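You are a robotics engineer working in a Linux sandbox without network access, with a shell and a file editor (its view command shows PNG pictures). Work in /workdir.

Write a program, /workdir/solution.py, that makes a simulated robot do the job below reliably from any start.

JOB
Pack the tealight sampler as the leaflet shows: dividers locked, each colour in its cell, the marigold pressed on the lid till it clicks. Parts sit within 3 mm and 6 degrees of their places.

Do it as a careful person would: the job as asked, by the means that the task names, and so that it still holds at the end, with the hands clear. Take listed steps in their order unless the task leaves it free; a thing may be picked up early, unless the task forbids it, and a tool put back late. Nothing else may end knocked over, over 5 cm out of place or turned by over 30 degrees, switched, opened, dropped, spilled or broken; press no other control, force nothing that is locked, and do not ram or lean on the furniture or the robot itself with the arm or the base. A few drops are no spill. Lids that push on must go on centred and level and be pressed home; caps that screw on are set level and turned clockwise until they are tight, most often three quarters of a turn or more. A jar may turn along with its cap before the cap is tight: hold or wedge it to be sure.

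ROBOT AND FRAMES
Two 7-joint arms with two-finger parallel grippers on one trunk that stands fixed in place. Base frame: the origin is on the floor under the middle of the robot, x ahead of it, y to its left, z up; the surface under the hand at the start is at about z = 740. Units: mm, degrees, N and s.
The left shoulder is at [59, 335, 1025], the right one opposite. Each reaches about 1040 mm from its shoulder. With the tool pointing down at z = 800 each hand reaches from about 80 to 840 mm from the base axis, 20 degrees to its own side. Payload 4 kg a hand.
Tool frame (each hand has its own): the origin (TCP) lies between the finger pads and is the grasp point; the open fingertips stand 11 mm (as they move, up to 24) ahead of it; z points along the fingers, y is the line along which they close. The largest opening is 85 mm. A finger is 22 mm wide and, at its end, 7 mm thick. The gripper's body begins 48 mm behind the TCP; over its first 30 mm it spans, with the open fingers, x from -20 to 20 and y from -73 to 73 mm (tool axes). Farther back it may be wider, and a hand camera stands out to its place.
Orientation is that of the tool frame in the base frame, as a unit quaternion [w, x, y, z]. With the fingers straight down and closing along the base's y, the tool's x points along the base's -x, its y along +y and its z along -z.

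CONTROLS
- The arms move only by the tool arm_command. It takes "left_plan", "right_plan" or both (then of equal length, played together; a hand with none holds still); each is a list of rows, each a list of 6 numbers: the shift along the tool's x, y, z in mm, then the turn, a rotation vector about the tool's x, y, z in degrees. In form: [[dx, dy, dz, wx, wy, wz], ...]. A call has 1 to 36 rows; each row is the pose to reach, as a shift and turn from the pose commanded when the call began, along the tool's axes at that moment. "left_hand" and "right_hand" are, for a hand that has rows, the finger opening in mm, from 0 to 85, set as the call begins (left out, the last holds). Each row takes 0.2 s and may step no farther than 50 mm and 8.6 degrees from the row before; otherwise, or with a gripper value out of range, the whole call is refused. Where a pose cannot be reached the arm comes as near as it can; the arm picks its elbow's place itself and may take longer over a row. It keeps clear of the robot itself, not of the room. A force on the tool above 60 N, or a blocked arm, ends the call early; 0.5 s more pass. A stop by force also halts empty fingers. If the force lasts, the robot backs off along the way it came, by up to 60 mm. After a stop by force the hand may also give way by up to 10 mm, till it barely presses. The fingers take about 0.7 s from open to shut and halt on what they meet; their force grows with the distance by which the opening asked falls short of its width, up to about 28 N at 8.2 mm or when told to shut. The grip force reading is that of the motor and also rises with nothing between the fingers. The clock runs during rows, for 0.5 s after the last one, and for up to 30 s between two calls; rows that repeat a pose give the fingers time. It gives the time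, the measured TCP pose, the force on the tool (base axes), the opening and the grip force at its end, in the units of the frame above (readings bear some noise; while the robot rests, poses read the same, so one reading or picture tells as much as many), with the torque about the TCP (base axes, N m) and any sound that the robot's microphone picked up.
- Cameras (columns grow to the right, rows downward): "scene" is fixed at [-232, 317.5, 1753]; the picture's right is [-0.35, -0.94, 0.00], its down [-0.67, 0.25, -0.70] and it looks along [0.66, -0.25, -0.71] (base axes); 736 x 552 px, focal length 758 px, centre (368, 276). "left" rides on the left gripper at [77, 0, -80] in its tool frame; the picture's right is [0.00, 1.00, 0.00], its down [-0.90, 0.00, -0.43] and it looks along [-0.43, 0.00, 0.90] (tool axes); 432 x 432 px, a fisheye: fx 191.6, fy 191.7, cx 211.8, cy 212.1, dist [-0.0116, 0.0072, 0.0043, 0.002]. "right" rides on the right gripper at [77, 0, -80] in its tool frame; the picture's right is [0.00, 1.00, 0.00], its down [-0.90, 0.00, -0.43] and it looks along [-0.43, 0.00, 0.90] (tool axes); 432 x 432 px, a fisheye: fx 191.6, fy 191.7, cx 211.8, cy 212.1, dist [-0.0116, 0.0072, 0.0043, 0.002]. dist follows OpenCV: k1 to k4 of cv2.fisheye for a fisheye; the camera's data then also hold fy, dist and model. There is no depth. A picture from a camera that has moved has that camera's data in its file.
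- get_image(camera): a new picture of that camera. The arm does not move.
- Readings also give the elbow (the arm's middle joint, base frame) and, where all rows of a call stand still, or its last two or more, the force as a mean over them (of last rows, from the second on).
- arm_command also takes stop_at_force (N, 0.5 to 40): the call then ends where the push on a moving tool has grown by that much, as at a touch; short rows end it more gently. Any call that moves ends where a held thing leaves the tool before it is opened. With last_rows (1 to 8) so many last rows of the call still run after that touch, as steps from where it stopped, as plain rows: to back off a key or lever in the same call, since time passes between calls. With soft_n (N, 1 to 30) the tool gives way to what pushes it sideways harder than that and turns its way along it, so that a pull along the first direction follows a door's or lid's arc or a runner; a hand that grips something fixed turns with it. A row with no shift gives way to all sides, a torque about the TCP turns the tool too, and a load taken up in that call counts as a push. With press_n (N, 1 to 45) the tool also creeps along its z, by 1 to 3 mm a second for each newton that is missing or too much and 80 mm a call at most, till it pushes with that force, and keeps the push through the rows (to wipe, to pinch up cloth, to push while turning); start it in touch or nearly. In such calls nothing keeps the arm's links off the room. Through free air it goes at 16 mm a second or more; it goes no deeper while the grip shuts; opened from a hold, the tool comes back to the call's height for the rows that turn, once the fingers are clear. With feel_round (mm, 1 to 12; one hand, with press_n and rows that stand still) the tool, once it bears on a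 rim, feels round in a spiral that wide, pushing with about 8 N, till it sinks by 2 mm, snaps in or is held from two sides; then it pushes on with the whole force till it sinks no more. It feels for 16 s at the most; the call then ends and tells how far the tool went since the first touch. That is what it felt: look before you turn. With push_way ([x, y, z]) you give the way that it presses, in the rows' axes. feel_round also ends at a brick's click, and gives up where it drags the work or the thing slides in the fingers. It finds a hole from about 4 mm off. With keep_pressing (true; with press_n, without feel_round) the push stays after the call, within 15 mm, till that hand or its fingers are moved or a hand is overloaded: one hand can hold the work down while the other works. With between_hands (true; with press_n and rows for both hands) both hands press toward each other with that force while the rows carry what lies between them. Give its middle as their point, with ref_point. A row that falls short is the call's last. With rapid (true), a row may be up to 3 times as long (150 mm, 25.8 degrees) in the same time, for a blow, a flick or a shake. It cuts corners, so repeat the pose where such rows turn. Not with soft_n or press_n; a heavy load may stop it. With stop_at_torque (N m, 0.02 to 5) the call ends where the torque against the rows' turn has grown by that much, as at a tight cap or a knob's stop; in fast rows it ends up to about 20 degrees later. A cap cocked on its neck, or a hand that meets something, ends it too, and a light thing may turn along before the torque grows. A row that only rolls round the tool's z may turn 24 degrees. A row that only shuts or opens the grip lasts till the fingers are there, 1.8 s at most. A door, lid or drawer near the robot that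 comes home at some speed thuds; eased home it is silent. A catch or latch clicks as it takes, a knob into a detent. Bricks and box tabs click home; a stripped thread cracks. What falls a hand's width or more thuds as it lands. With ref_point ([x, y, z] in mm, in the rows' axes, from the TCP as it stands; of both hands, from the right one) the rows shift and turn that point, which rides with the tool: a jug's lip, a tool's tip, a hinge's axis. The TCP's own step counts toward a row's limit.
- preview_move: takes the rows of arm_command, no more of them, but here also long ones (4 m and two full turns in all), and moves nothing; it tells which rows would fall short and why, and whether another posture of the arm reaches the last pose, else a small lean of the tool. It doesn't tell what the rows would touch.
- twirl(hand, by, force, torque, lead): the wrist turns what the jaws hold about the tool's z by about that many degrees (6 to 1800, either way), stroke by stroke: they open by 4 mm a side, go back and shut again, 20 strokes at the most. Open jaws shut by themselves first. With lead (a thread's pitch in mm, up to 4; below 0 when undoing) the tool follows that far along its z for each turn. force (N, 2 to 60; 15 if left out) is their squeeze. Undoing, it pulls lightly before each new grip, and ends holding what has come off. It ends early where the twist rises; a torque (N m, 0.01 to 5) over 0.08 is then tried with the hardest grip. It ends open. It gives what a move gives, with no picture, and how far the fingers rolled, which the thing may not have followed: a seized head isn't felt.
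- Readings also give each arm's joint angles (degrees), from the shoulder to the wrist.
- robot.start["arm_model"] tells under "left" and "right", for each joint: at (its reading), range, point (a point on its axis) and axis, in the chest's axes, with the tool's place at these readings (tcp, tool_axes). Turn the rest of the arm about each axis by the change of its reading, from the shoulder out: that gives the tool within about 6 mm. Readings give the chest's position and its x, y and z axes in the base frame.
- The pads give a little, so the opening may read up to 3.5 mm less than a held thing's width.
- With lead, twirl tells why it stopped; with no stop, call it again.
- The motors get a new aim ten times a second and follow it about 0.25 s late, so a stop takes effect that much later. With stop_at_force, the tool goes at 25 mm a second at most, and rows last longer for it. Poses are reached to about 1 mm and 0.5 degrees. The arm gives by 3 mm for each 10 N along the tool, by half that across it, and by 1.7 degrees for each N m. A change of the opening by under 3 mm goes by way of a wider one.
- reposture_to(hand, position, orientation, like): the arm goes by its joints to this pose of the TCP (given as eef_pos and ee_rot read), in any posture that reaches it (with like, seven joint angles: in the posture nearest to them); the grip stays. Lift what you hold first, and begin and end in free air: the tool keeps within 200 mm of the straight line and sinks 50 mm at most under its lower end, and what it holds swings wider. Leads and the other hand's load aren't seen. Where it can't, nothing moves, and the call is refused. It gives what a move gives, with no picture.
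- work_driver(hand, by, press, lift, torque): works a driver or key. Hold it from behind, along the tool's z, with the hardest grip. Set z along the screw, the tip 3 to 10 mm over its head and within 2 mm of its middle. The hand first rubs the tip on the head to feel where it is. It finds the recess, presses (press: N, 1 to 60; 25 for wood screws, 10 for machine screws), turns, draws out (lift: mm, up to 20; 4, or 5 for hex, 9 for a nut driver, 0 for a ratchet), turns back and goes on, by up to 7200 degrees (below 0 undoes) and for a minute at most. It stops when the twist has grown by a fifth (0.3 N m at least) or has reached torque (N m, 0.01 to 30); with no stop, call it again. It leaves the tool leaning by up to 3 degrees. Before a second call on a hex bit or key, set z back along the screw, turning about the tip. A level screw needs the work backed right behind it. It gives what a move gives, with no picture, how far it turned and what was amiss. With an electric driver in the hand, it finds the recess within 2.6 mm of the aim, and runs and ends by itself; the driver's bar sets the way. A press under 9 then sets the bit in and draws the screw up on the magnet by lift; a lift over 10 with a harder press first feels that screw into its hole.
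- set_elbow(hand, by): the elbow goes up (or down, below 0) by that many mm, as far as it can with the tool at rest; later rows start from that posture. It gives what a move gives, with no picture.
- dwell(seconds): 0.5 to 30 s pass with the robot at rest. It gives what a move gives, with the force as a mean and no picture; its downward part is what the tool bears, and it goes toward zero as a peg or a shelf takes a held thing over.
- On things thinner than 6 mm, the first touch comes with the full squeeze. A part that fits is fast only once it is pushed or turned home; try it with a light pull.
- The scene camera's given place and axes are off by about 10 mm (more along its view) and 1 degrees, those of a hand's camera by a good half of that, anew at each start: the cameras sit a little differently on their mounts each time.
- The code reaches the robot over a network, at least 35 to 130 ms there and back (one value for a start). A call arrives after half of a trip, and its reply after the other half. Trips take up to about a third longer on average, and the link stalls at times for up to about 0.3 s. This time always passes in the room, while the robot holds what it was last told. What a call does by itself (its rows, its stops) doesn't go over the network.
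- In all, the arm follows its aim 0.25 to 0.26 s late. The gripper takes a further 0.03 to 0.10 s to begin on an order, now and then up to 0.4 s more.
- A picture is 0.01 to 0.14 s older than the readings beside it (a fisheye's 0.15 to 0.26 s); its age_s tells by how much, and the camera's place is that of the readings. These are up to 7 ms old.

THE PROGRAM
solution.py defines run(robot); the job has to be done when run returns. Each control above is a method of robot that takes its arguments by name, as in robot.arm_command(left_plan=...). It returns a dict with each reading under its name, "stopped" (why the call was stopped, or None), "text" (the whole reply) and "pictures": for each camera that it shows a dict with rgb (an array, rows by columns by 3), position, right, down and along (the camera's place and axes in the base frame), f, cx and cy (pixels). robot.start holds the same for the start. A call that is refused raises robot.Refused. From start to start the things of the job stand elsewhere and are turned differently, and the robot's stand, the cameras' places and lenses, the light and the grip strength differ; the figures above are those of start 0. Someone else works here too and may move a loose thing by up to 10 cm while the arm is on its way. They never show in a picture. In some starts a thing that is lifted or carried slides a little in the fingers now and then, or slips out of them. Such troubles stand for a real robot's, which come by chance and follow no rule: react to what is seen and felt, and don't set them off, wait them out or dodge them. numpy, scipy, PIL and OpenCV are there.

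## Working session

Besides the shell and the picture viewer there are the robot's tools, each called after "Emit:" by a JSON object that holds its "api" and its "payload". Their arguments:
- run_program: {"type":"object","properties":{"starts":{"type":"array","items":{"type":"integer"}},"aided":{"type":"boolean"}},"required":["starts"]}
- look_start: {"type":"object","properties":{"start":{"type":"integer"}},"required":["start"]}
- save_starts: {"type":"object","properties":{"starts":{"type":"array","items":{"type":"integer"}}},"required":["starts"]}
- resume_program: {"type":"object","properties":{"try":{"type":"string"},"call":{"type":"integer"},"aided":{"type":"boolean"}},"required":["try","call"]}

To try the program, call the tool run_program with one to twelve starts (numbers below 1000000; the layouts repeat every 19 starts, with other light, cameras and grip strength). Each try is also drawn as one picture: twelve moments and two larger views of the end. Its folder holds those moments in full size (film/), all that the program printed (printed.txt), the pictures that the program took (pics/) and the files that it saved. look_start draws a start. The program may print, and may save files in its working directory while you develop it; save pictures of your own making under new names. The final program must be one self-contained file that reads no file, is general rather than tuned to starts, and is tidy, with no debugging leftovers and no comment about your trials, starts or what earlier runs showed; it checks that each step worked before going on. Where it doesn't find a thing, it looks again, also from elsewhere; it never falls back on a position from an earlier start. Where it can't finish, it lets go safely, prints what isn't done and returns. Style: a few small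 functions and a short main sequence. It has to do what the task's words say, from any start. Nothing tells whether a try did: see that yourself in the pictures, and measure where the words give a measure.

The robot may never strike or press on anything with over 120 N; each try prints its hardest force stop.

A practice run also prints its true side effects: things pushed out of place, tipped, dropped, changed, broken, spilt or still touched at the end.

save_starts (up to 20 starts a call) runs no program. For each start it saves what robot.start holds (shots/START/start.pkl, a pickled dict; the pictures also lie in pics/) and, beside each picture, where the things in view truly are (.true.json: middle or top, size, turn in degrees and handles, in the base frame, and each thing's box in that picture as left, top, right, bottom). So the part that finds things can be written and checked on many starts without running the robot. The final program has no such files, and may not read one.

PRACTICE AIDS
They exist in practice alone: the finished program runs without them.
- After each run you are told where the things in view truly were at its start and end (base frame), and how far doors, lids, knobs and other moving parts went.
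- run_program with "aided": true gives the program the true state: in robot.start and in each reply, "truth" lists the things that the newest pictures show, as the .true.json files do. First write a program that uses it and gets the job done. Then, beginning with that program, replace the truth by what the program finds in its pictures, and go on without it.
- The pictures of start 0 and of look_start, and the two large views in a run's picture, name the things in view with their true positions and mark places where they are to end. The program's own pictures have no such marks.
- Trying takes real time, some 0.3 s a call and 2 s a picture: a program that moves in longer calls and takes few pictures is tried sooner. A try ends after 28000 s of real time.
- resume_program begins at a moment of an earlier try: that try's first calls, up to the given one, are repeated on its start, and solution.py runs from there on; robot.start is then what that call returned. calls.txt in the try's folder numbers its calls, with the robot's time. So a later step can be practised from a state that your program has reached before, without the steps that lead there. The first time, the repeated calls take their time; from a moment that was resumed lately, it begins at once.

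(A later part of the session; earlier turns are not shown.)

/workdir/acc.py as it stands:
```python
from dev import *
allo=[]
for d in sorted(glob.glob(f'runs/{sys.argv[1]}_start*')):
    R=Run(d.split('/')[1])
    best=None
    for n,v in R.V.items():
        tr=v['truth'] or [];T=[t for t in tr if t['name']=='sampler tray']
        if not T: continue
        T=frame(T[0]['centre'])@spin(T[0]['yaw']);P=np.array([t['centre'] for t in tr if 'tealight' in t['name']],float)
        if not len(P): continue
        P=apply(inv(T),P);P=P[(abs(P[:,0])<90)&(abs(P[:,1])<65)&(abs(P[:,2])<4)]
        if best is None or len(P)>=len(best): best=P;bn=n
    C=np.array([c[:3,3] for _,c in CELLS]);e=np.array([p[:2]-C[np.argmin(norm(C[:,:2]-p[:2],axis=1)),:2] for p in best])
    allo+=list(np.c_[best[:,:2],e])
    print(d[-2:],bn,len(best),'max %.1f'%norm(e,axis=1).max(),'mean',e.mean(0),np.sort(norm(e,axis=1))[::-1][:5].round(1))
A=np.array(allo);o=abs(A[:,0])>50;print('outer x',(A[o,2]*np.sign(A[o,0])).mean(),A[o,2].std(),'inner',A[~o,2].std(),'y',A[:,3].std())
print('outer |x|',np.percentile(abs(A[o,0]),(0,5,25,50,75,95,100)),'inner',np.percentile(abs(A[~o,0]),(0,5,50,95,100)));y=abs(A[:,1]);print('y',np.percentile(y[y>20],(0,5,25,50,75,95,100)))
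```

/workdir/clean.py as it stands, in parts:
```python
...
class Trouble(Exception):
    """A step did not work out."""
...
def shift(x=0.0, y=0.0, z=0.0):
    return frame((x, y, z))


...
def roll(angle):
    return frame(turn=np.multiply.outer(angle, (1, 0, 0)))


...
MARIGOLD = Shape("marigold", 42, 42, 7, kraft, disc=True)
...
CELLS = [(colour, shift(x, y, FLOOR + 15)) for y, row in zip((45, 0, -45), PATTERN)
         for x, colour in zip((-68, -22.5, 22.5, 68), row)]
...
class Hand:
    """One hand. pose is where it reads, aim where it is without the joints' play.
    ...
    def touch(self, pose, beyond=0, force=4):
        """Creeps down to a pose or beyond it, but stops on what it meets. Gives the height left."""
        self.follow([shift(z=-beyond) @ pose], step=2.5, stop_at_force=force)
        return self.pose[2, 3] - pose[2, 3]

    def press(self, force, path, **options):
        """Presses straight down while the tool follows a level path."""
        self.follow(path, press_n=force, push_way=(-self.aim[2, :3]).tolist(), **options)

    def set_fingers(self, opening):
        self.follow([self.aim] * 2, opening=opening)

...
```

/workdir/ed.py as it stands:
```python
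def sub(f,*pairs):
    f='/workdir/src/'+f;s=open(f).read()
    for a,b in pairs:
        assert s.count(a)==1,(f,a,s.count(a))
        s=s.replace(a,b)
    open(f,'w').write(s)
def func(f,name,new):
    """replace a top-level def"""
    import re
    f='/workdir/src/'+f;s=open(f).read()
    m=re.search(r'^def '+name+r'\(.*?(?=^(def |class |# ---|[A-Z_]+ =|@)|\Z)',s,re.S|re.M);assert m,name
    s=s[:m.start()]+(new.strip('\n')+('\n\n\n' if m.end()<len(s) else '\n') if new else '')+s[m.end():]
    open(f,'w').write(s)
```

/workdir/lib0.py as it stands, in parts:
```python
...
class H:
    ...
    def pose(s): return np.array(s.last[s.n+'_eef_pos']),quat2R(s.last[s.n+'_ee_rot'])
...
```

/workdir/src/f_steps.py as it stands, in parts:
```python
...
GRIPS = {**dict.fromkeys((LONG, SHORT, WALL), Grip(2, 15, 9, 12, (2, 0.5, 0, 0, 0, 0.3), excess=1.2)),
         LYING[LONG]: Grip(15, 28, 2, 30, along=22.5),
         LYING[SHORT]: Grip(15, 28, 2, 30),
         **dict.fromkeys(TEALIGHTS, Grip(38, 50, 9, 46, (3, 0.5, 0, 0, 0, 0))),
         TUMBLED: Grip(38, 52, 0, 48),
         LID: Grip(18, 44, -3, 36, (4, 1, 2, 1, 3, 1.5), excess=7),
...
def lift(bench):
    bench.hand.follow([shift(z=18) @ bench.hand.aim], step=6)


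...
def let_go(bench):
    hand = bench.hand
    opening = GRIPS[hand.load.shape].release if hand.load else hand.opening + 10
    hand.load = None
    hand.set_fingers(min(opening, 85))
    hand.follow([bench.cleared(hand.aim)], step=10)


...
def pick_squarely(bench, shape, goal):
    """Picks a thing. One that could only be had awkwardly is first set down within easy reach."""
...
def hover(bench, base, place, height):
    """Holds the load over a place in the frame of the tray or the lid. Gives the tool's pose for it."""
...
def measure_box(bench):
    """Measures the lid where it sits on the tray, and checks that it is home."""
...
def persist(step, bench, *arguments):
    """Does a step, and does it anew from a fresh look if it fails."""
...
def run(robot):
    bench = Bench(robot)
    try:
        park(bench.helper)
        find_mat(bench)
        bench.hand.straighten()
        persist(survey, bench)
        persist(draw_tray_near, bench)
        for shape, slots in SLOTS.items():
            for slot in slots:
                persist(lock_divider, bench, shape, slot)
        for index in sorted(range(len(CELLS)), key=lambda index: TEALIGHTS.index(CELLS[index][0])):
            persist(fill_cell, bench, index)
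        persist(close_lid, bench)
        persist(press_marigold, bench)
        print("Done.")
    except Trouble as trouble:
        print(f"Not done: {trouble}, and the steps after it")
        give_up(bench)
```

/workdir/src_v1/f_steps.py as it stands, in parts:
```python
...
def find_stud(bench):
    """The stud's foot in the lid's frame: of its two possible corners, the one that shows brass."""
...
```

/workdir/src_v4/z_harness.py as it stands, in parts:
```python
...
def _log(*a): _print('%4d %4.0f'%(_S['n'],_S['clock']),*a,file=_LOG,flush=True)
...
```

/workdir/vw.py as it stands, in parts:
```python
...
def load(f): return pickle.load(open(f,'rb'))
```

```bash
cd /workdir; for d in runs/037*; do echo == $d; grep -aE "CRASH|TROUBLE|HEARD|NOTE (off|pre)|PRINT (Done|Not)" $d/log.txt | sed 's/stopped in row 6 (right hand)://; s/the commanded pose.*one//' | cut -c1-150; done
```

```text
== runs/037_start58
  62  152 NOTE offset 2.0 6.2 new
  67  163    HEARD snap [-3.2, -0.9, -3.6]
  67  163 NOTE press {'feel_round': 4} snap  it sank and bears again, or is held from two sides; the commanded pose is now t [-1.1, 0.9, 2.1]
  71  168 PRINT Done.
== runs/037_start59
  57  144 NOTE offset 2.0 2.9 new
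  61  152    HEARD snap 
  65  157 PRINT Done.
== runs/037_start60
  57  144 NOTE offset 2.5 6.2 old
  62  153 NOTE press {}   [-1.3, 0.2, 15.1]
  63  158    HEARD snap [-4.0, 4.0, -3.2]
  63  158 NOTE press {'feel_round': 4} snap  it sank and bears again, or is held from two sides; the commanded pose is now t [-0.6, 0.9, 1.2]
  67  163 PRINT Done.
== runs/037_start61
  58  149 NOTE offset 2.5 5.5 old
  63  157    HEARD snap 
  67  164 PRINT Done.
== runs/037_start62
  58  141 NOTE offset 2.0 4.1 new
  63  164 NOTE press {'feel_round': 4}   [1.3, 0.0, 6.8]
  64  181 NOTE press {'feel_round': 4}   [0.6, -0.1, 7.0]
  65  197 NOTE press {'feel_round': 4}   [-1.7, -1.7, 8.3]
  65  197 TROUBLE the marigold did not click [  0  39  10 104  -9  38  17]
 101  266    HEARD snap 
 105  272 PRINT Done.
== runs/037_start63
  57  144 NOTE offset 2.5 5.1 new
  62  169 NOTE press {'feel_round': 4}   [1.7, 3.8, 5.0]
  63  185 NOTE press {'feel_round': 4}   [-0.1, 2.8, 5.8]
  64  202 NOTE press {'feel_round': 4}   [1.0, 1.6, 8.2]
  64  202 TROUBLE the marigold did not click [ -4  40  18 103 -17  40  11]
 102  274    HEARD snap 
 106  279 PRINT Done.
== runs/037_start67
  58  148 NOTE offset 3.0 2.3 old
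  63  159    HEARD snap 
  67  164 PRINT Done.
== runs/037_start69
  57  139 NOTE offset 2.0 2.7 old
  62  147 NOTE press {}   [-2.2, -0.9, 15.8]
  63  153    HEARD snap [1.7, -1.7, 0.4]
  63  153 NOTE press {'feel_round': 4} snap  it sank and bears again, or is held from two sides; the commanded pose is now t [-0.7, -0.1, 2.2]
  67  158 PRINT Done.
== runs/037_start70
  72  166 NOTE offset 3.0 1.0 old
  78  176 NOTE press {}   [-1.7, 1.1, 14.2]
  79  180    HEARD snap [-3.6, -0.8, -3.1]
  79  180 NOTE press {'feel_round': 4} snap  it sank and bears again, or is held from two sides; the commanded pose is now t [-0.2, 0.2, 1.0]
  83  187 PRINT Done.
== runs/037_start71
  59  145 NOTE offset 2.5 5.6 new
  64  157    HEARD snap [-3.6, 0.4, -3.8]
  64  157 NOTE press {'feel_round': 4} snap  it sank and bears again, or is held from two sides; the commanded pose is now t [-0.5, 0.0, 1.7]
  68  162 PRINT Done.
== runs/037_start72
  59  148 NOTE offset 2.0 3.1 old
  64  156    HEARD snap 
  64  156 NOTE press {} snap  [1.0, 1.6, 13.7]
  68  162 PRINT Done.
== runs/037_start75
  56  142 NOTE offset 2.0 4.8 old
  61  151 NOTE press {}   [-3.4, 1.3, 14.2]
  62  158    HEARD snap [-5.3, 3.1, -3.4]
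  62  158 NOTE press {'feel_round': 4} snap  it sank and bears again, or is held from two sides; the commanded pose is now t [-0.2, -1.0, 2.5]
  66  164 PRINT Done.
```

```bash
cd /workdir && python3 - <<'E'
from ed import *
func('f_steps.py','press_marigold','''def click_on(bench, place):
    """Presses the held marigold on its stud. Tells whether it clicked and stayed on as the fingers opened."""
    hand = bench.hand
    home, hand.heard = hover(bench, bench.lid, place, 14), ""
    if hand.touch(home, 2, force=3) > 5:
        raise Trouble("the marigold does not come down on its stud")
    if not hand.heard:
        hand.press(15, [hand.aim] * 6)
    if not hand.heard:
        hand.press(20, [hand.aim] * 6, feel_round=4)
    hand.press(2, [hand.aim] * 4)
    if hand.heard.endswith("snap"):
        hand.set_fingers(GRIPS[MARIGOLD].release)
    return hand.heard.endswith("snap")


def press_marigold(bench):
    place = shift(*find_stud(bench)[:2], MARIGOLD.height)
    pick_squarely(bench, MARIGOLD, bench.lid.pose @ place)
    for _ in range(2):
        if click_on(bench, place):
            let_go(bench)
            return measure_box(bench)
        bench.hand.set_fingers(0)
        lift(bench)
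    raise Trouble("the marigold did not click")
''')
E
grep -n "def measure_box" -A12 src/f_steps.py
```

```text
408:def measure_box(bench):
409-    """Measures the lid where it sits on the tray, and checks that it is home."""
410-    lid, height = bench.lid, TRAY_TOP + LID_PLACE[2, 3]
411-    lid.pose = level(lid.pose, height)
412-    measure(bench, lid, [bench.look_at(lid.pose, 190, heading) for heading in (-40, 40)])
413-    if tilt(lid.pose) > 2 or abs(lid.pose[2, 3] - height) > 2.5:
414-        raise Trouble("the lid is not home")
415-    lid.pose = level(lid.pose, height)
416-    bench.tray.pose = lid.pose @ inv(LID_PLACE)
417-    bench.closed = True
418-
419-
420-def close_lid(bench):
```

```bash
cd /workdir && python3 - <<'E'
from ed import *
sub('f_steps.py',("""            let_go(bench)
            return measure_box(bench)
""","""            return let_go(bench)
"""),("""        persist(press_marigold, bench)
""","""        persist(press_marigold, bench)
        persist(measure_box, bench)
"""))
E
cat > x13.py <<'E'
_press=Hand.press;_once=[1]
def press(s,force,path,**k):
    if s.load and s.load.shape is MARIGOLD and force==2 and _once and s.heard=='snap':
        _once.pop();a=s.aim;c=a@s.load.pose
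        for ang in (8,16,24):
            _press(s,20,[c@roll(ang)@inv(c)@a]*2+[c@roll(-ang)@inv(c)@a]*2+[a]*3)
            _log('NOTE rocked',ang,s.heard)
            if s.heard!='snap':break
    _press(s,force,path,**k)
Hand.press=press
_ct=centre_tealight
def centre_tealight(bench,index):
    off=lambda:(inv(bench.tray.pose@CELLS[index][1])@bench.filled[index])[:2,3] if index in bench.filled else None
    a=off();n=_S['n'];_ct(bench,index)
    if _S['n']>n:_log('NOTE nudged',a,off(),_S['n']-n)
E
./build.sh x13.py
```

```text
1493 clean.py
```

Emit:
{"api": "run_program", "payload": {"starts": [59,64,65,66,68,73,74,76,86,79], "aided": true}}

```text
start 59: the program ran to its end; ended at 808 s after 448 calls; force stops 0; side effects: none; picture: runs/038_start59/film.png
truly, at the start (base frame, mm): sampler tray middle [454.0, -450.0, 758.0], turned -90.0 degrees; long divider middle [284.0, -450.0, 760.0], turned -90.0 degrees; long divider middle [324.0, -450.0, 760.0], turned -90.0 degrees; short divider middle [319.0, -623.0, 760.0], turned 0.0 degrees; short divider middle [319.0, -665.0, 760.0], turned 0.0 degrees; short divider middle [319.0, -707.0, 760.0], turned 0.0 degrees; rose tealight middle [577.0, -196.0, 756.0], turned 118.0 degrees; lavender tealight middle [488.0, -261.0, 756.0], turned 69.0 degrees; mint tealight middle [441.0, -166.0, 756.0], turned 102.0 degrees; rose tealight middle [217.0, -344.0, 753.0], turned -141.0 degrees; lavender tealight middle [518.0, -87.0, 756.0], turned -70.0 degrees; mint tealight middle [293.0, -94.0, 756.0], turned 86.0 degrees; mint tealight middle [225.0, -142.0, 756.0], turned -23.0 degrees; lavender tealight middle [325.0, -296.0, 756.0], turned 97.0 degrees; rose tealight middle [326.0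, -233.0, 756.0], turned 24.0 degrees; mint tealight middle [232.0, -416.0, 756.0], turned 123.0 degrees
truly, at the end (base frame, mm): sampler tray middle [452.0, -452.0, 758.0], turned -91.0 degrees; long divider middle [475.0, -452.0, 759.0], turned -91.0 degrees; long divider middle [430.0, -451.0, 759.0], turned -91.0 degrees; short divider middle [452.0, -452.0, 759.0], turned -1.0 degrees; short divider middle [451.0, -497.0, 759.0], turned -1.0 degrees; short divider middle [453.0, -406.0, 759.0], turned -2.0 degrees; rose tealight middle [495.0, -520.0, 759.0], turned 118.0 degrees; lavender tealight middle [451.0, -519.0, 759.0], turned 68.0 degrees; mint tealight middle [451.0, -474.0, 759.0], turned 104.0 degrees; rose tealight middle [407.0, -519.0, 759.0], turned -145.0 degrees; lavender tealight middle [497.0, -430.0, 759.0], turned -74.0 degrees; mint tealight middle [497.0, -476.0, 759.0], turned 85.0 degrees; mint tealight middle [452.0, -430.0, 759.0], turned -25.0 degrees; lavender tealight middle [406.0, -472.0, 759.0], turned 103.0 degrees; rose tealight middle [409.0, -383.0, 759.0], turned 18.0 degrees; mint tealight middle [409.0, -429.0, 759.0], turned 126.0 degrees

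start 64: the program ran to its end; ended at 847 s after 456 calls; force stops 0; side effects: none; picture: runs/038_start64/film.png
truly, at the start (base frame, mm): sampler tray middle [694.0, 35.0, 758.0], turned 50.0 degrees; long divider middle [590.0, -117.0, 760.0], turned -45.0 degrees; long divider middle [618.0, -89.0, 760.0], turned -45.0 degrees; short divider middle [737.0, -215.0, 760.0], turned 45.0 degrees; short divider middle [767.0, -245.0, 760.0], turned 45.0 degrees; short divider middle [796.0, -274.0, 760.0], turned 45.0 degrees; rose tealight middle [481.0, -98.0, 754.0], turned 41.0 degrees; lavender tealight middle [302.0, 134.0, 756.0], turned -168.0 degrees; mint tealight middle [582.0, 295.0, 756.0], turned 125.0 degrees; rose tealight middle [619.0, 233.0, 756.0], turned 37.0 degrees; lavender tealight middle [530.0, 50.0, 756.0], turned -131.0 degrees; mint tealight middle [483.0, 87.0, 756.0], turned 14.0 degrees; mint tealight middle [533.0, 334.0, 756.0], turned -139.0 degrees; lavender tealight middle [340.0, 57.0, 756.0], turned 136.0 degrees; rose tealight middle [423.0, 275.0, 755.0], turned -126.0 degrees; mint tealight middle [500.0, -32.0, 756.0], turned -131.0 degrees
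truly, at the end (base frame, mm): sampler tray middle [649.0, 42.0, 758.0], turned 68.0 degrees; long divider middle [671.0, 34.0, 759.0], turned 68.0 degrees; long divider middle [629.0, 51.0, 759.0], turned 68.0 degrees; short divider middle [650.0, 43.0, 759.0], turned -23.0 degrees; short divider middle [633.0, 1.0, 759.0], turned -23.0 degrees; short divider middle [667.0, 84.0, 759.0], turned -23.0 degrees; rose tealight middle [583.0, -3.0, 759.0], turned 50.0 degrees; lavender tealight middle [702.0, 45.0, 759.0], turned -171.0 degrees; mint tealight middle [660.0, 63.0, 759.0], turned 138.0 degrees; rose tealight middle [636.0, 122.0, 759.0], turned 32.0 degrees; lavender tealight middle [601.0, 39.0, 759.0], turned -132.0 degrees; mint tealight middle [620.0, 82.0, 759.0], turned 16.0 degrees; mint tealight middle [684.0, 5.0, 759.0], turned -132.0 degrees; lavender tealight middle [625.0, -19.0, 759.0], turned 140.0 degrees; rose tealight middle [720.0, 88.0, 759.0], turned 165.0 degrees; mint tealight middle [642.0, 23.0, 759.0], turned -135.0 degrees

start 65: the program ran to its end; ended at 826 s after 444 calls; force stops 0; side effects: none; picture: runs/038_start65/film.png
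truly, at the start (base frame, mm): sampler tray middle [713.0, 64.0, 758.0], turned 13.0 degrees; long divider middle [582.0, -45.0, 760.0], turned -44.0 degrees; long divider middle [609.0, -16.0, 760.0], turned -44.0 degrees; short divider middle [731.0, -140.0, 760.0], turned 46.0 degrees; short divider middle [761.0, -169.0, 760.0], turned 46.0 degrees; short divider middle [791.0, -198.0, 760.0], turned 46.0 degrees; rose tealight middle [378.0, 285.0, 756.0], turned -152.0 degrees; lavender tealight middle [466.0, 75.0, 756.0], turned 105.0 degrees; mint tealight middle [586.0, 246.0, 756.0], turned -51.0 degrees; rose tealight middle [446.0, 371.0, 756.0], turned -111.0 degrees; lavender tealight middle [512.0, 220.0, 756.0], turned 49.0 degrees; mint tealight middle [599.0, 333.0, 756.0], turned -139.0 degrees; mint tealight middle [655.0, 220.0, 756.0], turned 101.0 degrees; lavender tealight middle [396.0, 105.0, 756.0], turned -101.0 degrees; rose tealight middle [460.0, 253.0, 756.0], turned -170.0 degrees; mint tealight middle [521.0, 112.0, 756.0], turned -37.0 degrees
truly, at the end (base frame, mm): sampler tray middle [696.0, 92.0, 758.0], turned -4.0 degrees; long divider middle [695.0, 70.0, 759.0], turned -4.0 degrees; long divider middle [698.0, 115.0, 759.0], turned -4.0 degrees; short divider middle [696.0, 93.0, 759.0], turned 87.0 degrees; short divider middle [651.0, 96.0, 759.0], turned 86.0 degrees; short divider middle [742.0, 89.0, 759.0], turned 87.0 degrees; rose tealight middle [626.0, 52.0, 759.0], turned -147.0 degrees; lavender tealight middle [629.0, 98.0, 759.0], turned 116.0 degrees; mint tealight middle [718.0, 92.0, 759.0], turned -41.0 degrees; rose tealight middle [761.0, 44.0, 759.0], turned -111.0 degrees; lavender tealight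 middle [678.0, 140.0, 759.0], turned 52.0 degrees; mint tealight middle [670.0, 50.0, 759.0], turned -124.0 degrees; mint tealight middle [721.0, 135.0, 759.0], turned 107.0 degrees; lavender tealight middle [764.0, 88.0, 759.0], turned -65.0 degrees; rose tealight middle [633.0, 144.0, 759.0], turned 148.0 degrees; mint tealight middle [675.0, 96.0, 759.0], turned -31.0 degrees

start 66: the program ran to its end; ended at 768 s after 418 calls; force stops 0; side effects: none; picture: runs/038_start66/film.png
truly, at the start (base frame, mm): sampler tray middle [710.0, -68.0, 758.0], turned -45.0 degrees; long divider middle [590.0, -188.0, 760.0], turned -45.0 degrees; long divider middle [618.0, -160.0, 760.0], turned -45.0 degrees; short divider middle [737.0, -286.0, 760.0], turned 45.0 degrees; short divider middle [767.0, -315.0, 760.0], turned 45.0 degrees; short divider middle [796.0, -345.0, 760.0], turned 45.0 degrees; rose tealight middle [462.0, 102.0, 756.0], turned -129.0 degrees; lavender tealight middle [562.0, 202.0, 756.0], turned -176.0 degrees; mint tealight middle [477.0, 210.0, 756.0], turned -18.0 degrees; rose tealight middle [308.0, 51.0, 756.0], turned 169.0 degrees; lavender tealight middle [455.0, -91.0, 756.0], turned -95.0 degrees; mint tealight middle [626.0, 143.0, 756.0], turned -98.0 degrees; mint tealight middle [383.0, 5.0, 756.0], turned -2.0 degrees; lavender tealight middle [622.0, 59.0, 756.0], turned -125.0 degrees; rose tealight middle [735.0, 56.0, 756.0], turned 52.0 degrees; mint tealight middle [408.0, 187.0, 756.0], turned 70.0 degrees
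truly, at the end (base frame, mm): sampler tray middle [703.0, -67.0, 758.0], turned -45.0 degrees; long divider middle [720.0, -52.0, 759.0], turned -45.0 degrees; long divider middle [688.0, -83.0, 759.0], turned -45.0 degrees; short divider middle [704.0, -67.0, 759.0], turned 44.0 degrees; short divider middle [736.0, -99.0, 759.0], turned 45.0 degrees; short divider middle [672.0, -35.0, 759.0], turned 44.0 degrees; rose tealight middle [626.0, -51.0, 759.0], turned -120.0 degrees; lavender tealight middle [722.0, -19.0, 759.0], turned -166.0 degrees; mint tealight middle [689.0, -52.0, 759.0], turned -17.0 degrees; rose tealight middle [690.0, 12.0, 759.0], turned -167.0 degrees; lavender tealight middle [657.0, -19.0, 759.0], turned -92.0 degrees; mint tealight middle [658.0, -84.0, 759.0], turned -100.0 degrees; mint tealight middle [720.0, -83.0, 759.0], turned 9.0 degrees; lavender tealight middle [751.0, -115.0, 759.0], turned -122.0 degrees; rose tealight middle [720.0, -147.0, 759.0], turned 56.0 degrees; mint tealight middle [752.0, -51.0, 759.0], turned -5.0 degrees

start 68: the program ran to its end; ended at 852 s after 454 calls; force stops 0; side effects: none; picture: runs/038_start68/film.png
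truly, at the start (base frame, mm): sampler tray middle [733.0, -53.0, 758.0], turned -27.0 degrees; long divider middle [590.0, -188.0, 760.0], turned -45.0 degrees; long divider middle [618.0, -160.0, 760.0], turned -45.0 degrees; short divider middle [737.0, -286.0, 760.0], turned 45.0 degrees; short divider middle [767.0, -315.0, 760.0], turned 45.0 degrees; short divider middle [796.0, -345.0, 760.0], turned 45.0 degrees; rose tealight middle [475.0, 16.0, 756.0], turned 16.0 degrees; lavender tealight middle [398.0, 183.0, 754.0], turned 117.0 degrees; mint tealight middle [559.0, 153.0, 756.0], turned -37.0 degrees; rose tealight middle [668.0, 128.0, 756.0], turned 143.0 degrees; lavender tealight middle [605.0, 64.0, 756.0], turned 88.0 degrees; mint tealight middle [549.0, -238.0, 754.0], turned 107.0 degrees; mint tealight middle [393.0, 65.0, 756.0], turned 143.0 degrees; lavender tealight middle [601.0, -288.0, 754.0], turned 106.0 degrees; rose tealight middle [626.0, 213.0, 753.0], turned -106.0 degrees; mint tealight middle [421.0, -91.0, 756.0], turned 167.0 degrees
truly, at the end (base frame, mm): sampler tray middle [704.0, -60.0, 758.0], turned -28.0 degrees; long divider middle [714.0, -40.0, 759.0], turned -28.0 degrees; long divider middle [693.0, -80.0, 759.0], turned -28.0 degrees; short divider middle [704.0, -60.0, 759.0], turned 62.0 degrees; short divider middle [743.0, -81.0, 759.0], turned 62.0 degrees; short divider middle [664.0, -38.0, 759.0], turned 63.0 degrees; rose tealight middle [624.0, -67.0, 759.0], turned 15.0 degrees; lavender tealight middle [704.0, -9.0, 759.0], turned 76.0 degrees; mint tealight middle [725.0, -69.0, 759.0], turned -45.0 degrees; rose tealight middle [744.0, -130.0, 759.0], turned 139.0 degrees; lavender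 tealight middle [765.0, -91.0, 759.0], turned 93.0 degrees; mint tealight middle [665.0, -88.0, 759.0], turned 108.0 degrees; mint tealight middle [746.0, -30.0, 759.0], turned 150.0 degrees; lavender tealight middle [704.0, -109.0, 759.0], turned 106.0 degrees; rose tealight middle [785.0, -53.0, 759.0], turned -95.0 degrees; mint tealight middle [685.0, -48.0, 759.0], turned 169.0 degrees

start 73: the program ran to its end; ended at 783 s after 420 calls; force stops 0; side effects: none; picture: runs/038_start73/film.png
truly, at the start (base frame, mm): sampler tray middle [733.0, -42.0, 758.0], turned 138.0 degrees; long divider middle [590.0, -188.0, 760.0], turned -45.0 degrees; long divider middle [618.0, -160.0, 760.0], turned -45.0 degrees; short divider middle [737.0, -286.0, 760.0], turned 45.0 degrees; short divider middle [767.0, -315.0, 760.0], turned 45.0 degrees; short divider middle [796.0, -345.0, 760.0], turned 45.0 degrees; rose tealight middle [414.0, 175.0, 756.0], turned -28.0 degrees; lavender tealight middle [600.0, -69.0, 756.0], turned 104.0 degrees; mint tealight middle [570.0, 295.0, 748.0], turned -123.0 degrees; rose tealight middle [653.0, 105.0, 756.0], turned -13.0 degrees; lavender tealight middle [465.0, 235.0, 756.0], turned 49.0 degrees; mint tealight middle [485.0, 154.0, 756.0], turned -138.0 degrees; mint tealight middle [523.0, -216.0, 753.0], turned 48.0 degrees; lavender tealight middle [613.0, 47.0, 756.0], turned -58.0 degrees; rose tealight middle [532.0, 92.0, 756.0], turned 98.0 degrees; mint tealight middle [584.0, 124.0, 756.0], turned -48.0 degrees
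truly, at the end (base frame, mm): sampler tray middle [744.0, 88.0, 758.0], turned 162.0 degrees; long divider middle [750.0, 109.0, 759.0], turned -18.0 degrees; long divider middle [738.0, 66.0, 759.0], turned -18.0 degrees; short divider middle [744.0, 88.0, 759.0], turned 74.0 degrees; short divider middle [787.0, 74.0, 759.0], turned 74.0 degrees; short divider middle [701.0, 102.0, 759.0], turned 74.0 degrees; rose tealight middle [693.0, 151.0, 759.0], turned -4.0 degrees; lavender tealight middle [755.0, 39.0, 759.0], turned 131.0 degrees; mint tealight middle [775.0, 122.0, 759.0], turned -97.0 degrees; rose tealight middle [797.0, 26.0, 759.0], turned -8.0 degrees; lavender tealight middle [680.0, 110.0, 759.0], turned 78.0 degrees; mint tealight middle [724.0, 95.0, 759.0], turned -117.0 degrees; mint tealight middle [764.0, 82.0, 759.0], turned -165.0 degrees; lavender tealight middle [809.0, 67.0, 759.0], turned -36.0 degrees; rose tealight middle [667.0, 65.0, 760.0], turned 134.0 degrees; mint tealight middle [711.0, 51.0, 759.0], turned -18.0 degrees

start 74: the program ran to its end; ended at 1134 s after 551 calls; force stops 0; side effects: none; picture: runs/038_start74/film.png
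truly, at the start (base frame, mm): sampler tray middle [743.0, -71.0, 758.0], turned 125.0 degrees; long divider middle [590.0, -188.0, 760.0], turned -45.0 degrees; long divider middle [618.0, -160.0, 760.0], turned -45.0 degrees; short divider middle [737.0, -286.0, 760.0], turned 45.0 degrees; short divider middle [767.0, -315.0, 760.0], turned 45.0 degrees; short divider middle [796.0, -345.0, 760.0], turned 45.0 degrees; rose tealight middle [582.0, 77.0, 756.0], turned -105.0 degrees; lavender tealight middle [506.0, 135.0, 756.0], turned 71.0 degrees; mint tealight middle [484.0, 255.0, 756.0], turned -107.0 degrees; rose tealight middle [314.0, 33.0, 756.0], turned -139.0 degrees; lavender tealight middle [662.0, 120.0, 756.0], turned 117.0 degrees; mint tealight middle [544.0, -26.0, 756.0], turned -84.0 degrees; mint tealight middle [425.0, -108.0, 755.0], turned 164.0 degrees; lavender tealight middle [512.0, -197.0, 755.0], turned 69.0 degrees; rose tealight middle [457.0, -17.0, 756.0], turned 91.0 degrees; mint tealight middle [404.0, 165.0, 756.0], turned -110.0 degrees
truly, at the end (base frame, mm): sampler tray middle [701.0, -92.0, 758.0], turned 134.0 degrees; long divider middle [717.0, -76.0, 759.0], turned -46.0 degrees; long divider middle [685.0, -107.0, 759.0], turned -46.0 degrees; short divider middle [701.0, -91.0, 759.0], turned 45.0 degrees; short divider middle [732.0, -124.0, 759.0], turned 45.0 degrees; short divider middle [670.0, -59.0, 759.0], turned 45.0 degrees; rose tealight middle [717.0, -170.0, 759.0], turned -104.0 degrees; lavender tealight middle [655.0, -41.0, 759.0], turned 80.0 degrees; mint tealight middle [749.0, -76.0, 759.0], turned -136.0 degrees; rose tealight middle [686.0, -11.0, 759.0], turned -128.0 degrees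; lavender tealight middle [750.0, -138.0, 759.0], turned 125.0 degrees; mint tealight middle [654.0, -106.0, 759.0], turned -88.0 degrees; mint tealight middle [717.0, -107.0, 759.0], turned -112.0 degrees; lavender tealight middle [684.0, -138.0, 759.0], turned 126.0 degrees; rose tealight middle [622.0, -73.0, 759.0], turned 104.0 degrees; mint tealight middle [686.0, -75.0, 759.0], turned -111.0 degrees

start 76: the program ran to its end; ended at 827 s after 428 calls; force stops 0; side effects: none; picture: runs/038_start76/film.png
truly, at the start (base frame, mm): sampler tray middle [710.0, -68.0, 758.0], turned -45.0 degrees; long divider middle [590.0, -188.0, 760.0], turned -45.0 degrees; long divider middle [618.0, -160.0, 760.0], turned -45.0 degrees; short divider middle [737.0, -286.0, 760.0], turned 45.0 degrees; short divider middle [767.0, -315.0, 760.0], turned 45.0 degrees; short divider middle [796.0, -345.0, 760.0], turned 45.0 degrees; rose tealight middle [410.0, -4.0, 756.0], turned -66.0 degrees; lavender tealight middle [535.0, -48.0, 756.0], turned -146.0 degrees; mint tealight middle [467.0, 140.0, 756.0], turned 38.0 degrees; rose tealight middle [563.0, 48.0, 756.0], turned 8.0 degrees; lavender tealight middle [315.0, -2.0, 754.0], turned -95.0 degrees; mint tealight middle [411.0, -102.0, 754.0], turned -122.0 degrees; mint tealight middle [551.0, 156.0, 756.0], turned -67.0 degrees; lavender tealight middle [608.0, 224.0, 754.0], turned 94.0 degrees; rose tealight middle [528.0, 278.0, 756.0], turned 44.0 degrees; mint tealight middle [659.0, 113.0, 756.0], turned 149.0 degrees
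truly, at the end (base frame, mm): sampler tray middle [711.0, -75.0, 758.0], turned -42.0 degrees; long divider middle [727.0, -58.0, 759.0], turned -42.0 degrees; long divider middle [696.0, -91.0, 759.0], turned -42.0 degrees; short divider middle [711.0, -74.0, 759.0], turned 48.0 degrees; short divider middle [745.0, -105.0, 759.0], turned 48.0 degrees; short divider middle [678.0, -44.0, 759.0], turned 47.0 degrees; rose tealight middle [632.0, -63.0, 759.0], turned -67.0 degrees; lavender tealight middle [698.0, -123.0, 759.0], turned -151.0 degrees; mint tealight middle [758.0, -58.0, 759.0], turned 33.0 degrees; rose tealight middle [732.0, -154.0, 759.0], turned -8.0 degrees; lavender tealight middle [724.0, -28.0, 759.0], turned 144.0 degrees; mint tealight middle [695.0, -59.0, 759.0], turned -42.0 degrees; mint tealight middle [728.0, -91.0, 759.0], turned -68.0 degrees; lavender tealight middle [761.0, -122.0, 759.0], turned 110.0 degrees; rose tealight middle [793.0, -87.0, 759.0], turned 6.0 degrees; mint tealight middle [664.0, -92.0, 759.0], turned 152.0 degrees

start 86: the program ran to its end; ended at 822 s after 440 calls; force stops 0; side effects: none; picture: runs/038_start86/film.png
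truly, at the start (base frame, mm): sampler tray middle [504.0, 0.0, 758.0], turned -90.0 degrees; long divider middle [334.0, 0.0, 760.0], turned -90.0 degrees; long divider middle [374.0, 0.0, 760.0], turned -90.0 degrees; short divider middle [369.0, -173.0, 760.0], turned 0.0 degrees; short divider middle [369.0, -215.0, 760.0], turned 0.0 degrees; short divider middle [369.0, -257.0, 760.0], turned 0.0 degrees; rose tealight middle [644.0, 275.0, 753.0], turned 119.0 degrees; lavender tealight middle [466.0, 156.0, 756.0], turned 46.0 degrees; mint tealight middle [400.0, 208.0, 756.0], turned 91.0 degrees; rose tealight middle [363.0, 370.0, 756.0], turned 74.0 degrees; lavender tealight middle [479.0, 288.0, 756.0], turned -23.0 degrees; mint tealight middle [283.0, -9.0, 756.0], turned -100.0 degrees; mint tealight middle [547.0, 150.0, 756.0], turned -107.0 degrees; lavender tealight middle [427.0, 394.0, 756.0], turned 133.0 degrees; rose tealight middle [537.0, 375.0, 756.0], turned -16.0 degrees; mint tealight middle [274.0, -85.0, 755.0], turned -3.0 degrees
truly, at the end (base frame, mm): sampler tray middle [504.0, -6.0, 758.0], turned -89.0 degrees; long divider middle [527.0, -5.0, 759.0], turned -89.0 degrees; long divider middle [482.0, -6.0, 759.0], turned -89.0 degrees; short divider middle [505.0, -6.0, 759.0], turned 1.0 degrees; short divider middle [505.0, -50.0, 759.0], turned 1.0 degrees; short divider middle [504.0, 39.0, 759.0], turned 1.0 degrees; rose tealight middle [460.0, -74.0, 759.0], turned 61.0 degrees; lavender tealight middle [460.0, -29.0, 759.0], turned 54.0 degrees; mint tealight middle [505.0, 16.0, 759.0], turned 99.0 degrees; rose tealight middle [549.0, 63.0, 759.0], turned 65.0 degrees; lavender tealight middle [504.0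, 62.0, 759.0], turned -29.0 degrees; mint tealight middle [505.0, -28.0, 759.0], turned -101.0 degrees; mint tealight middle [460.0, 15.0, 759.0], turned -105.0 degrees; lavender tealight middle [549.0, 18.0, 759.0], turned 166.0 degrees; rose tealight middle [550.0, -73.0, 759.0], turned 1.0 degrees; mint tealight middle [550.0, -27.0, 759.0], turned 0.0 degrees

start 79: the program ran to its end; ended at 741 s after 386 calls; force stops 0; side effects: none; picture: runs/038_start79/film.png
truly, at the start (base frame, mm): sampler tray middle [493.0, -414.0, 758.0], turned 6.0 degrees; long divider middle [334.0, -450.0, 760.0], turned -90.0 degrees; long divider middle [374.0, -450.0, 760.0], turned -90.0 degrees; short divider middle [369.0, -623.0, 760.0], turned 0.0 degrees; short divider middle [369.0, -665.0, 760.0], turned 0.0 degrees; short divider middle [369.0, -707.0, 760.0], turned 0.0 degrees; rose tealight middle [274.0, -370.0, 755.0], turned 12.0 degrees; lavender tealight middle [528.0, -160.0, 756.0], turned -173.0 degrees; mint tealight middle [527.0, -76.0, 756.0], turned 44.0 degrees; rose tealight middle [365.0, -287.0, 756.0], turned 120.0 degrees; lavender tealight middle [646.0, -168.0, 753.0], turned -163.0 degrees; mint tealight middle [485.0, -286.0, 756.0], turned 100.0 degrees; mint tealight middle [586.0, -181.0, 756.0], turned -9.0 degrees; lavender tealight middle [274.0, -210.0, 755.0], turned -101.0 degrees; rose tealight middle [606.0, -281.0, 756.0], turned -164.0 degrees; mint tealight middle [285.0, -146.0, 756.0], turned 157.0 degrees
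truly, at the end (base frame, mm): sampler tray middle [488.0, -413.0, 758.0], turned 7.0 degrees; long divider middle [491.0, -435.0, 759.0], turned 7.0 degrees; long divider middle [485.0, -390.0, 759.0], turned -173.0 degrees; short divider middle [488.0, -413.0, 759.0], turned -83.0 degrees; short divider middle [444.0, -418.0, 759.0], turned -83.0 degrees; short divider middle [533.0, -407.0, 759.0], turned -83.0 degrees; rose tealight middle [426.0, -465.0, 759.0], turned 8.0 degrees; lavender tealight middle [460.0, -371.0, 759.0], turned -178.0 degrees; mint tealight middle [510.0, -409.0, 759.0], turned 45.0 degrees; rose tealight middle [415.0, -376.0, 759.0], turned 112.0 degrees; lavender tealight middle [556.0, -404.0, 759.0], turned -131.0 degrees; mint tealight middle [506.0, -366.0, 759.0], turned 96.0 degrees; mint tealight middle [466.0, -415.0, 759.0], turned -4.0 degrees; lavender tealight middle [422.0, -420.0, 759.0], turned -104.0 degrees; rose tealight middle [550.0, -361.0, 759.0], turned -169.0 degrees; mint tealight middle [471.0, -459.0, 759.0], turned 154.0 degrees
```

```bash
cd /workdir; for d in runs/038*; do echo == $d; grep -aE "CRASH|TROUBLE|HEARD|NOTE [^c]|PRINT (Done|Not)" $d/log.txt | sed 's/stopped in row 6 (right hand)://; s/the commanded pose.*one//' | cut -c1-130; done; python3 acc.py 038
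```

```text
== runs/038_start59
 141  297 NOTE nudged [-1.8 -2.3] [-0.5 -0.7] 6
 301  535 NOTE nudged [ 0.2 -2.2] [-0.3  0.7] 6
 314  559 NOTE tumbled mint tealight [ 224. -141.  756.] tilt 22 way -179 vs true [-1.4  0.7  1. ] yaw 0.0 tilt 25
 334  593 NOTE nudged [ 0.8 -2.1] [-0.   0.3] 6
 388  700    HEARD snap 
 389  703 NOTE rocked 8 snap
 390  706    HEARD pop 
 390  706 NOTE rocked 16 pop
 403  728    HEARD snap 
 404  729    HEARD pop 
 406  731 TROUBLE the marigold did not click [-26  38  -4 101   4  41  29]
 440  795    HEARD snap 
 448  808 PRINT Done.
== runs/038_start64
 149  323 NOTE nudged [2.3 0.3] [ 0.6 -0.4] 6
 402  746    HEARD snap 
 403  749    HEARD pop 
 403  749 NOTE rocked 8 pop
 413  764 TROUBLE the lid is not home [ 23  57 -12  46  10  78  40]
 448  833    HEARD snap 
 456  847 PRINT Done.
== runs/038_start65
 196  419 NOTE nudged [-2.3 -2.3] [-2.  -0.6] 25
 270  532 NOTE nudged [0.3 2. ] [-0.2 -0. ] 7
 366  674 NOTE nudged [ 2.2 -0.6] [-0.3  0.5] 6
 433  804    HEARD snap 
 434  806 NOTE rocked 8 snap
 435  810 NOTE rocked 16 snap
 436  812    HEARD pop 
 436  812 NOTE rocked 24 pop
 437  814    HEARD snap 
 444  826 PRINT Done.
== runs/038_start66
 157  318 NOTE nudged [-1.1 -1.7] [-0.6 -0.4] 6
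 285  515 NOTE nudged [ 1.9 -1. ] [-0.8 -0.4] 6
 395  721    HEARD snap 
 396  723 NOTE rocked 8 snap
 397  726 NOTE rocked 16 snap
 398  730    HEARD pop 
 398  730 NOTE rocked 24 pop
 410  753    HEARD snap 
 418  768 PRINT Done.
== runs/038_start68
  23   63 TROUBLE the views of the tray do not agree [28 68 16 19  5 97 82]
 394  740    HEARD snap 
 395  742 NOTE rocked 8 snap
 396  746    HEARD pop 
 396  746 NOTE rocked 16 pop
 409  767    HEARD snap 
 410  769    HEARD pop 
 412  771 TROUBLE the marigold did not click [  6  67 -24  46   4  52  47]
 446  839    HEARD snap 
 454  852 PRINT Done.
== runs/038_start73
 281  504 NOTE nudged [ 1.3 -2. ] [0.2 0.8] 6
 383  695    HEARD snap 
 384  697 NOTE rocked 8 snap
 385  700 NOTE rocked 16 snap
 386  704 NOTE rocked 24 snap
 387  706    HEARD pop 
 389  708    HEARD snap 
 397  720 TROUBLE the lid is not where it was [ 14  62 -19  37  16  83  38]
 398  725    HEARD pop 
 399  727 TROUBLE the arm did not get where it was sent [ 10  62 -36  69  11  35  49]
 403  737 TROUBLE the arm did not get where it was sent [ 17  58 -19  70 -14  35  66]
 407  748 TROUBLE the arm did not get where it was sent [ 17  58 -20  70 -13  35  65]
 411  759 TROUBLE the arm did not get where it was sent [ 17  58 -19  70 -14  35  66]
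 415  770 TROUBLE the arm did not get where it was sent [ 17  58 -19  70 -14  35  66]
 415  770 TROUBLE press_marigold [ 17  58 -19  70 -14  35  66]
 415  770 PRINT Not done: press_marigold, and the steps after it
 419  781 TROUBLE the arm did not get where it was sent [ 17  58 -19  69 -13  35  65]
== runs/038_start74
  97  222 TROUBLE the short divider left the fingers [ 5 65 -9 38  5 73 35]
 122  283 NOTE found fallen short divider [ 772. -320.  759. -135.    1.] vs true [-0.4  0.4 -0.1] yaw -0.2 tilt 90
 315  654 NOTE nudged [-1.1 -1.6] [-0.7 -0.2] 6
 355  721 NOTE nudged [ 2.3 -0.1] [ 0.8 -0.1] 6
 395  789 NOTE nudged [ 1.8 -2.3] [ 0.3 -0.4] 6
 458  918    HEARD snap 
 459  920 NOTE rocked 8 snap
 460  924 NOTE rocked 16 snap
 461  928 NOTE rocked 24 snap
 462  930    HEARD pop 
 464  932    HEARD snap 
 465  934    HEARD pop 
 473  955 TROUBLE the marigold did not click [ 16  62  -8  48  17  55 -41]
 491  996 TROUBLE the lid is not home [  9  52 -15  56  12  73  38]
 506 1031 TROUBLE the lid is not home [15 52 -1 56  1 72 44]
 520 1063 TROUBLE the lid is not home [13 52 -7 55  6 73 42]
 534 1096 TROUBLE the lid is not home [ 11  52 -10  56   8  72  40]
 549 1130 TROUBLE the lid is not home [ 10  53 -13  55  11  73  39]
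 549 1130 TROUBLE press_marigold [ 10  53 -13  55  11  73  39]
 549 1130 PRINT Not done: press_marigold, and the steps after it
== runs/038_start76
 368  706    HEARD snap 
 369  709 NOTE rocked 8 snap
 370  712 NOTE rocked 16 snap
 371  716 NOTE rocked 24 snap
 372  717    HEARD pop 
 385  745    HEARD snap [-0.6, -3.6, 0.2]
 386  746    HEARD pop 
 388  748 TROUBLE the marigold did not click [ 20  58 -12  58  11  65  27]
 420  813    HEARD snap 
 428  826 PRINT Done.
== runs/038_start79
 275  525 TROUBLE the mint tealight left the fingers [-15  33  -7 108   6  39  -8]
 375  718    HEARD snap 
 376  720 NOTE rocked 8 snap
 377  724 NOTE rocked 16 snap
 378  728 NOTE rocked 24 snap
 386  741 PRINT Done.
== runs/038_start86
 139  299 TROUBLE the rose tealight is not where it was [ 64  68 -14  38  13  75 -33]
 376  705    HEARD snap 
 377  708 NOTE rocked 8 snap
 378  711 NOTE rocked 16 snap
 379  715 NOTE rocked 24 snap
 380  717    HEARD pop 
 393  738    HEARD snap 
 394  740    HEARD pop 
 396  742 TROUBLE the marigold did not click [41 47 -4 80  3 52 36]
 432  810    HEARD snap 
 440  822 PRINT Done.
59 448 10 max 1.8 mean [-0.32  0.13] [1.8 1.6 1.2 1.1 1. ]
64 456 10 max 4.9 mean [ 1.68 -1.99] [4.9 3.8 3.3 3.  2.6]
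65 444 10 max 2.9 mean [0.44 1.3 ] [2.9 2.8 2.  1.7 1.6]
66 418 10 max 3.4 mean [1.55 1.13] [3.4 3.1 2.9 2.9 2.1]
68 454 10 max 2.3 mean [0.26 1.22] [2.3 2.  1.9 1.8 1.7]
73 397 10 max 4.5 mean [ 0.08 -0.69] [4.5 2.2 2.1 2.1 1.4]
74 549 10 max 3.4 mean [ 0.62 -1.48] [3.4 2.5 2.4 1.5 1.5]
76 428 10 max 1.6 mean [0.47 0.08] [1.6 1.6 1.5 1.4 1.4]
79 386 10 max 2.0 mean [0.35 0.53] [2.  1.4 1.3 1.2 1. ]
86 440 10 max 1.6 mean [-0.21  0.7 ] [1.6 1.5 1.2 1.2 0.9]
outer x -0.2907518289215264 0.8494114709577735 inner 1.1542602920431972 y 1.3931072666613833
outer |x| [65.05 65.88 67.13 67.88 68.44 68.91 69.3 ] inner [18.46 20.43 22.23 23.59 26.22]
y [41.87 42.9  43.63 44.34 45.48 47.23 48.6 ]
```

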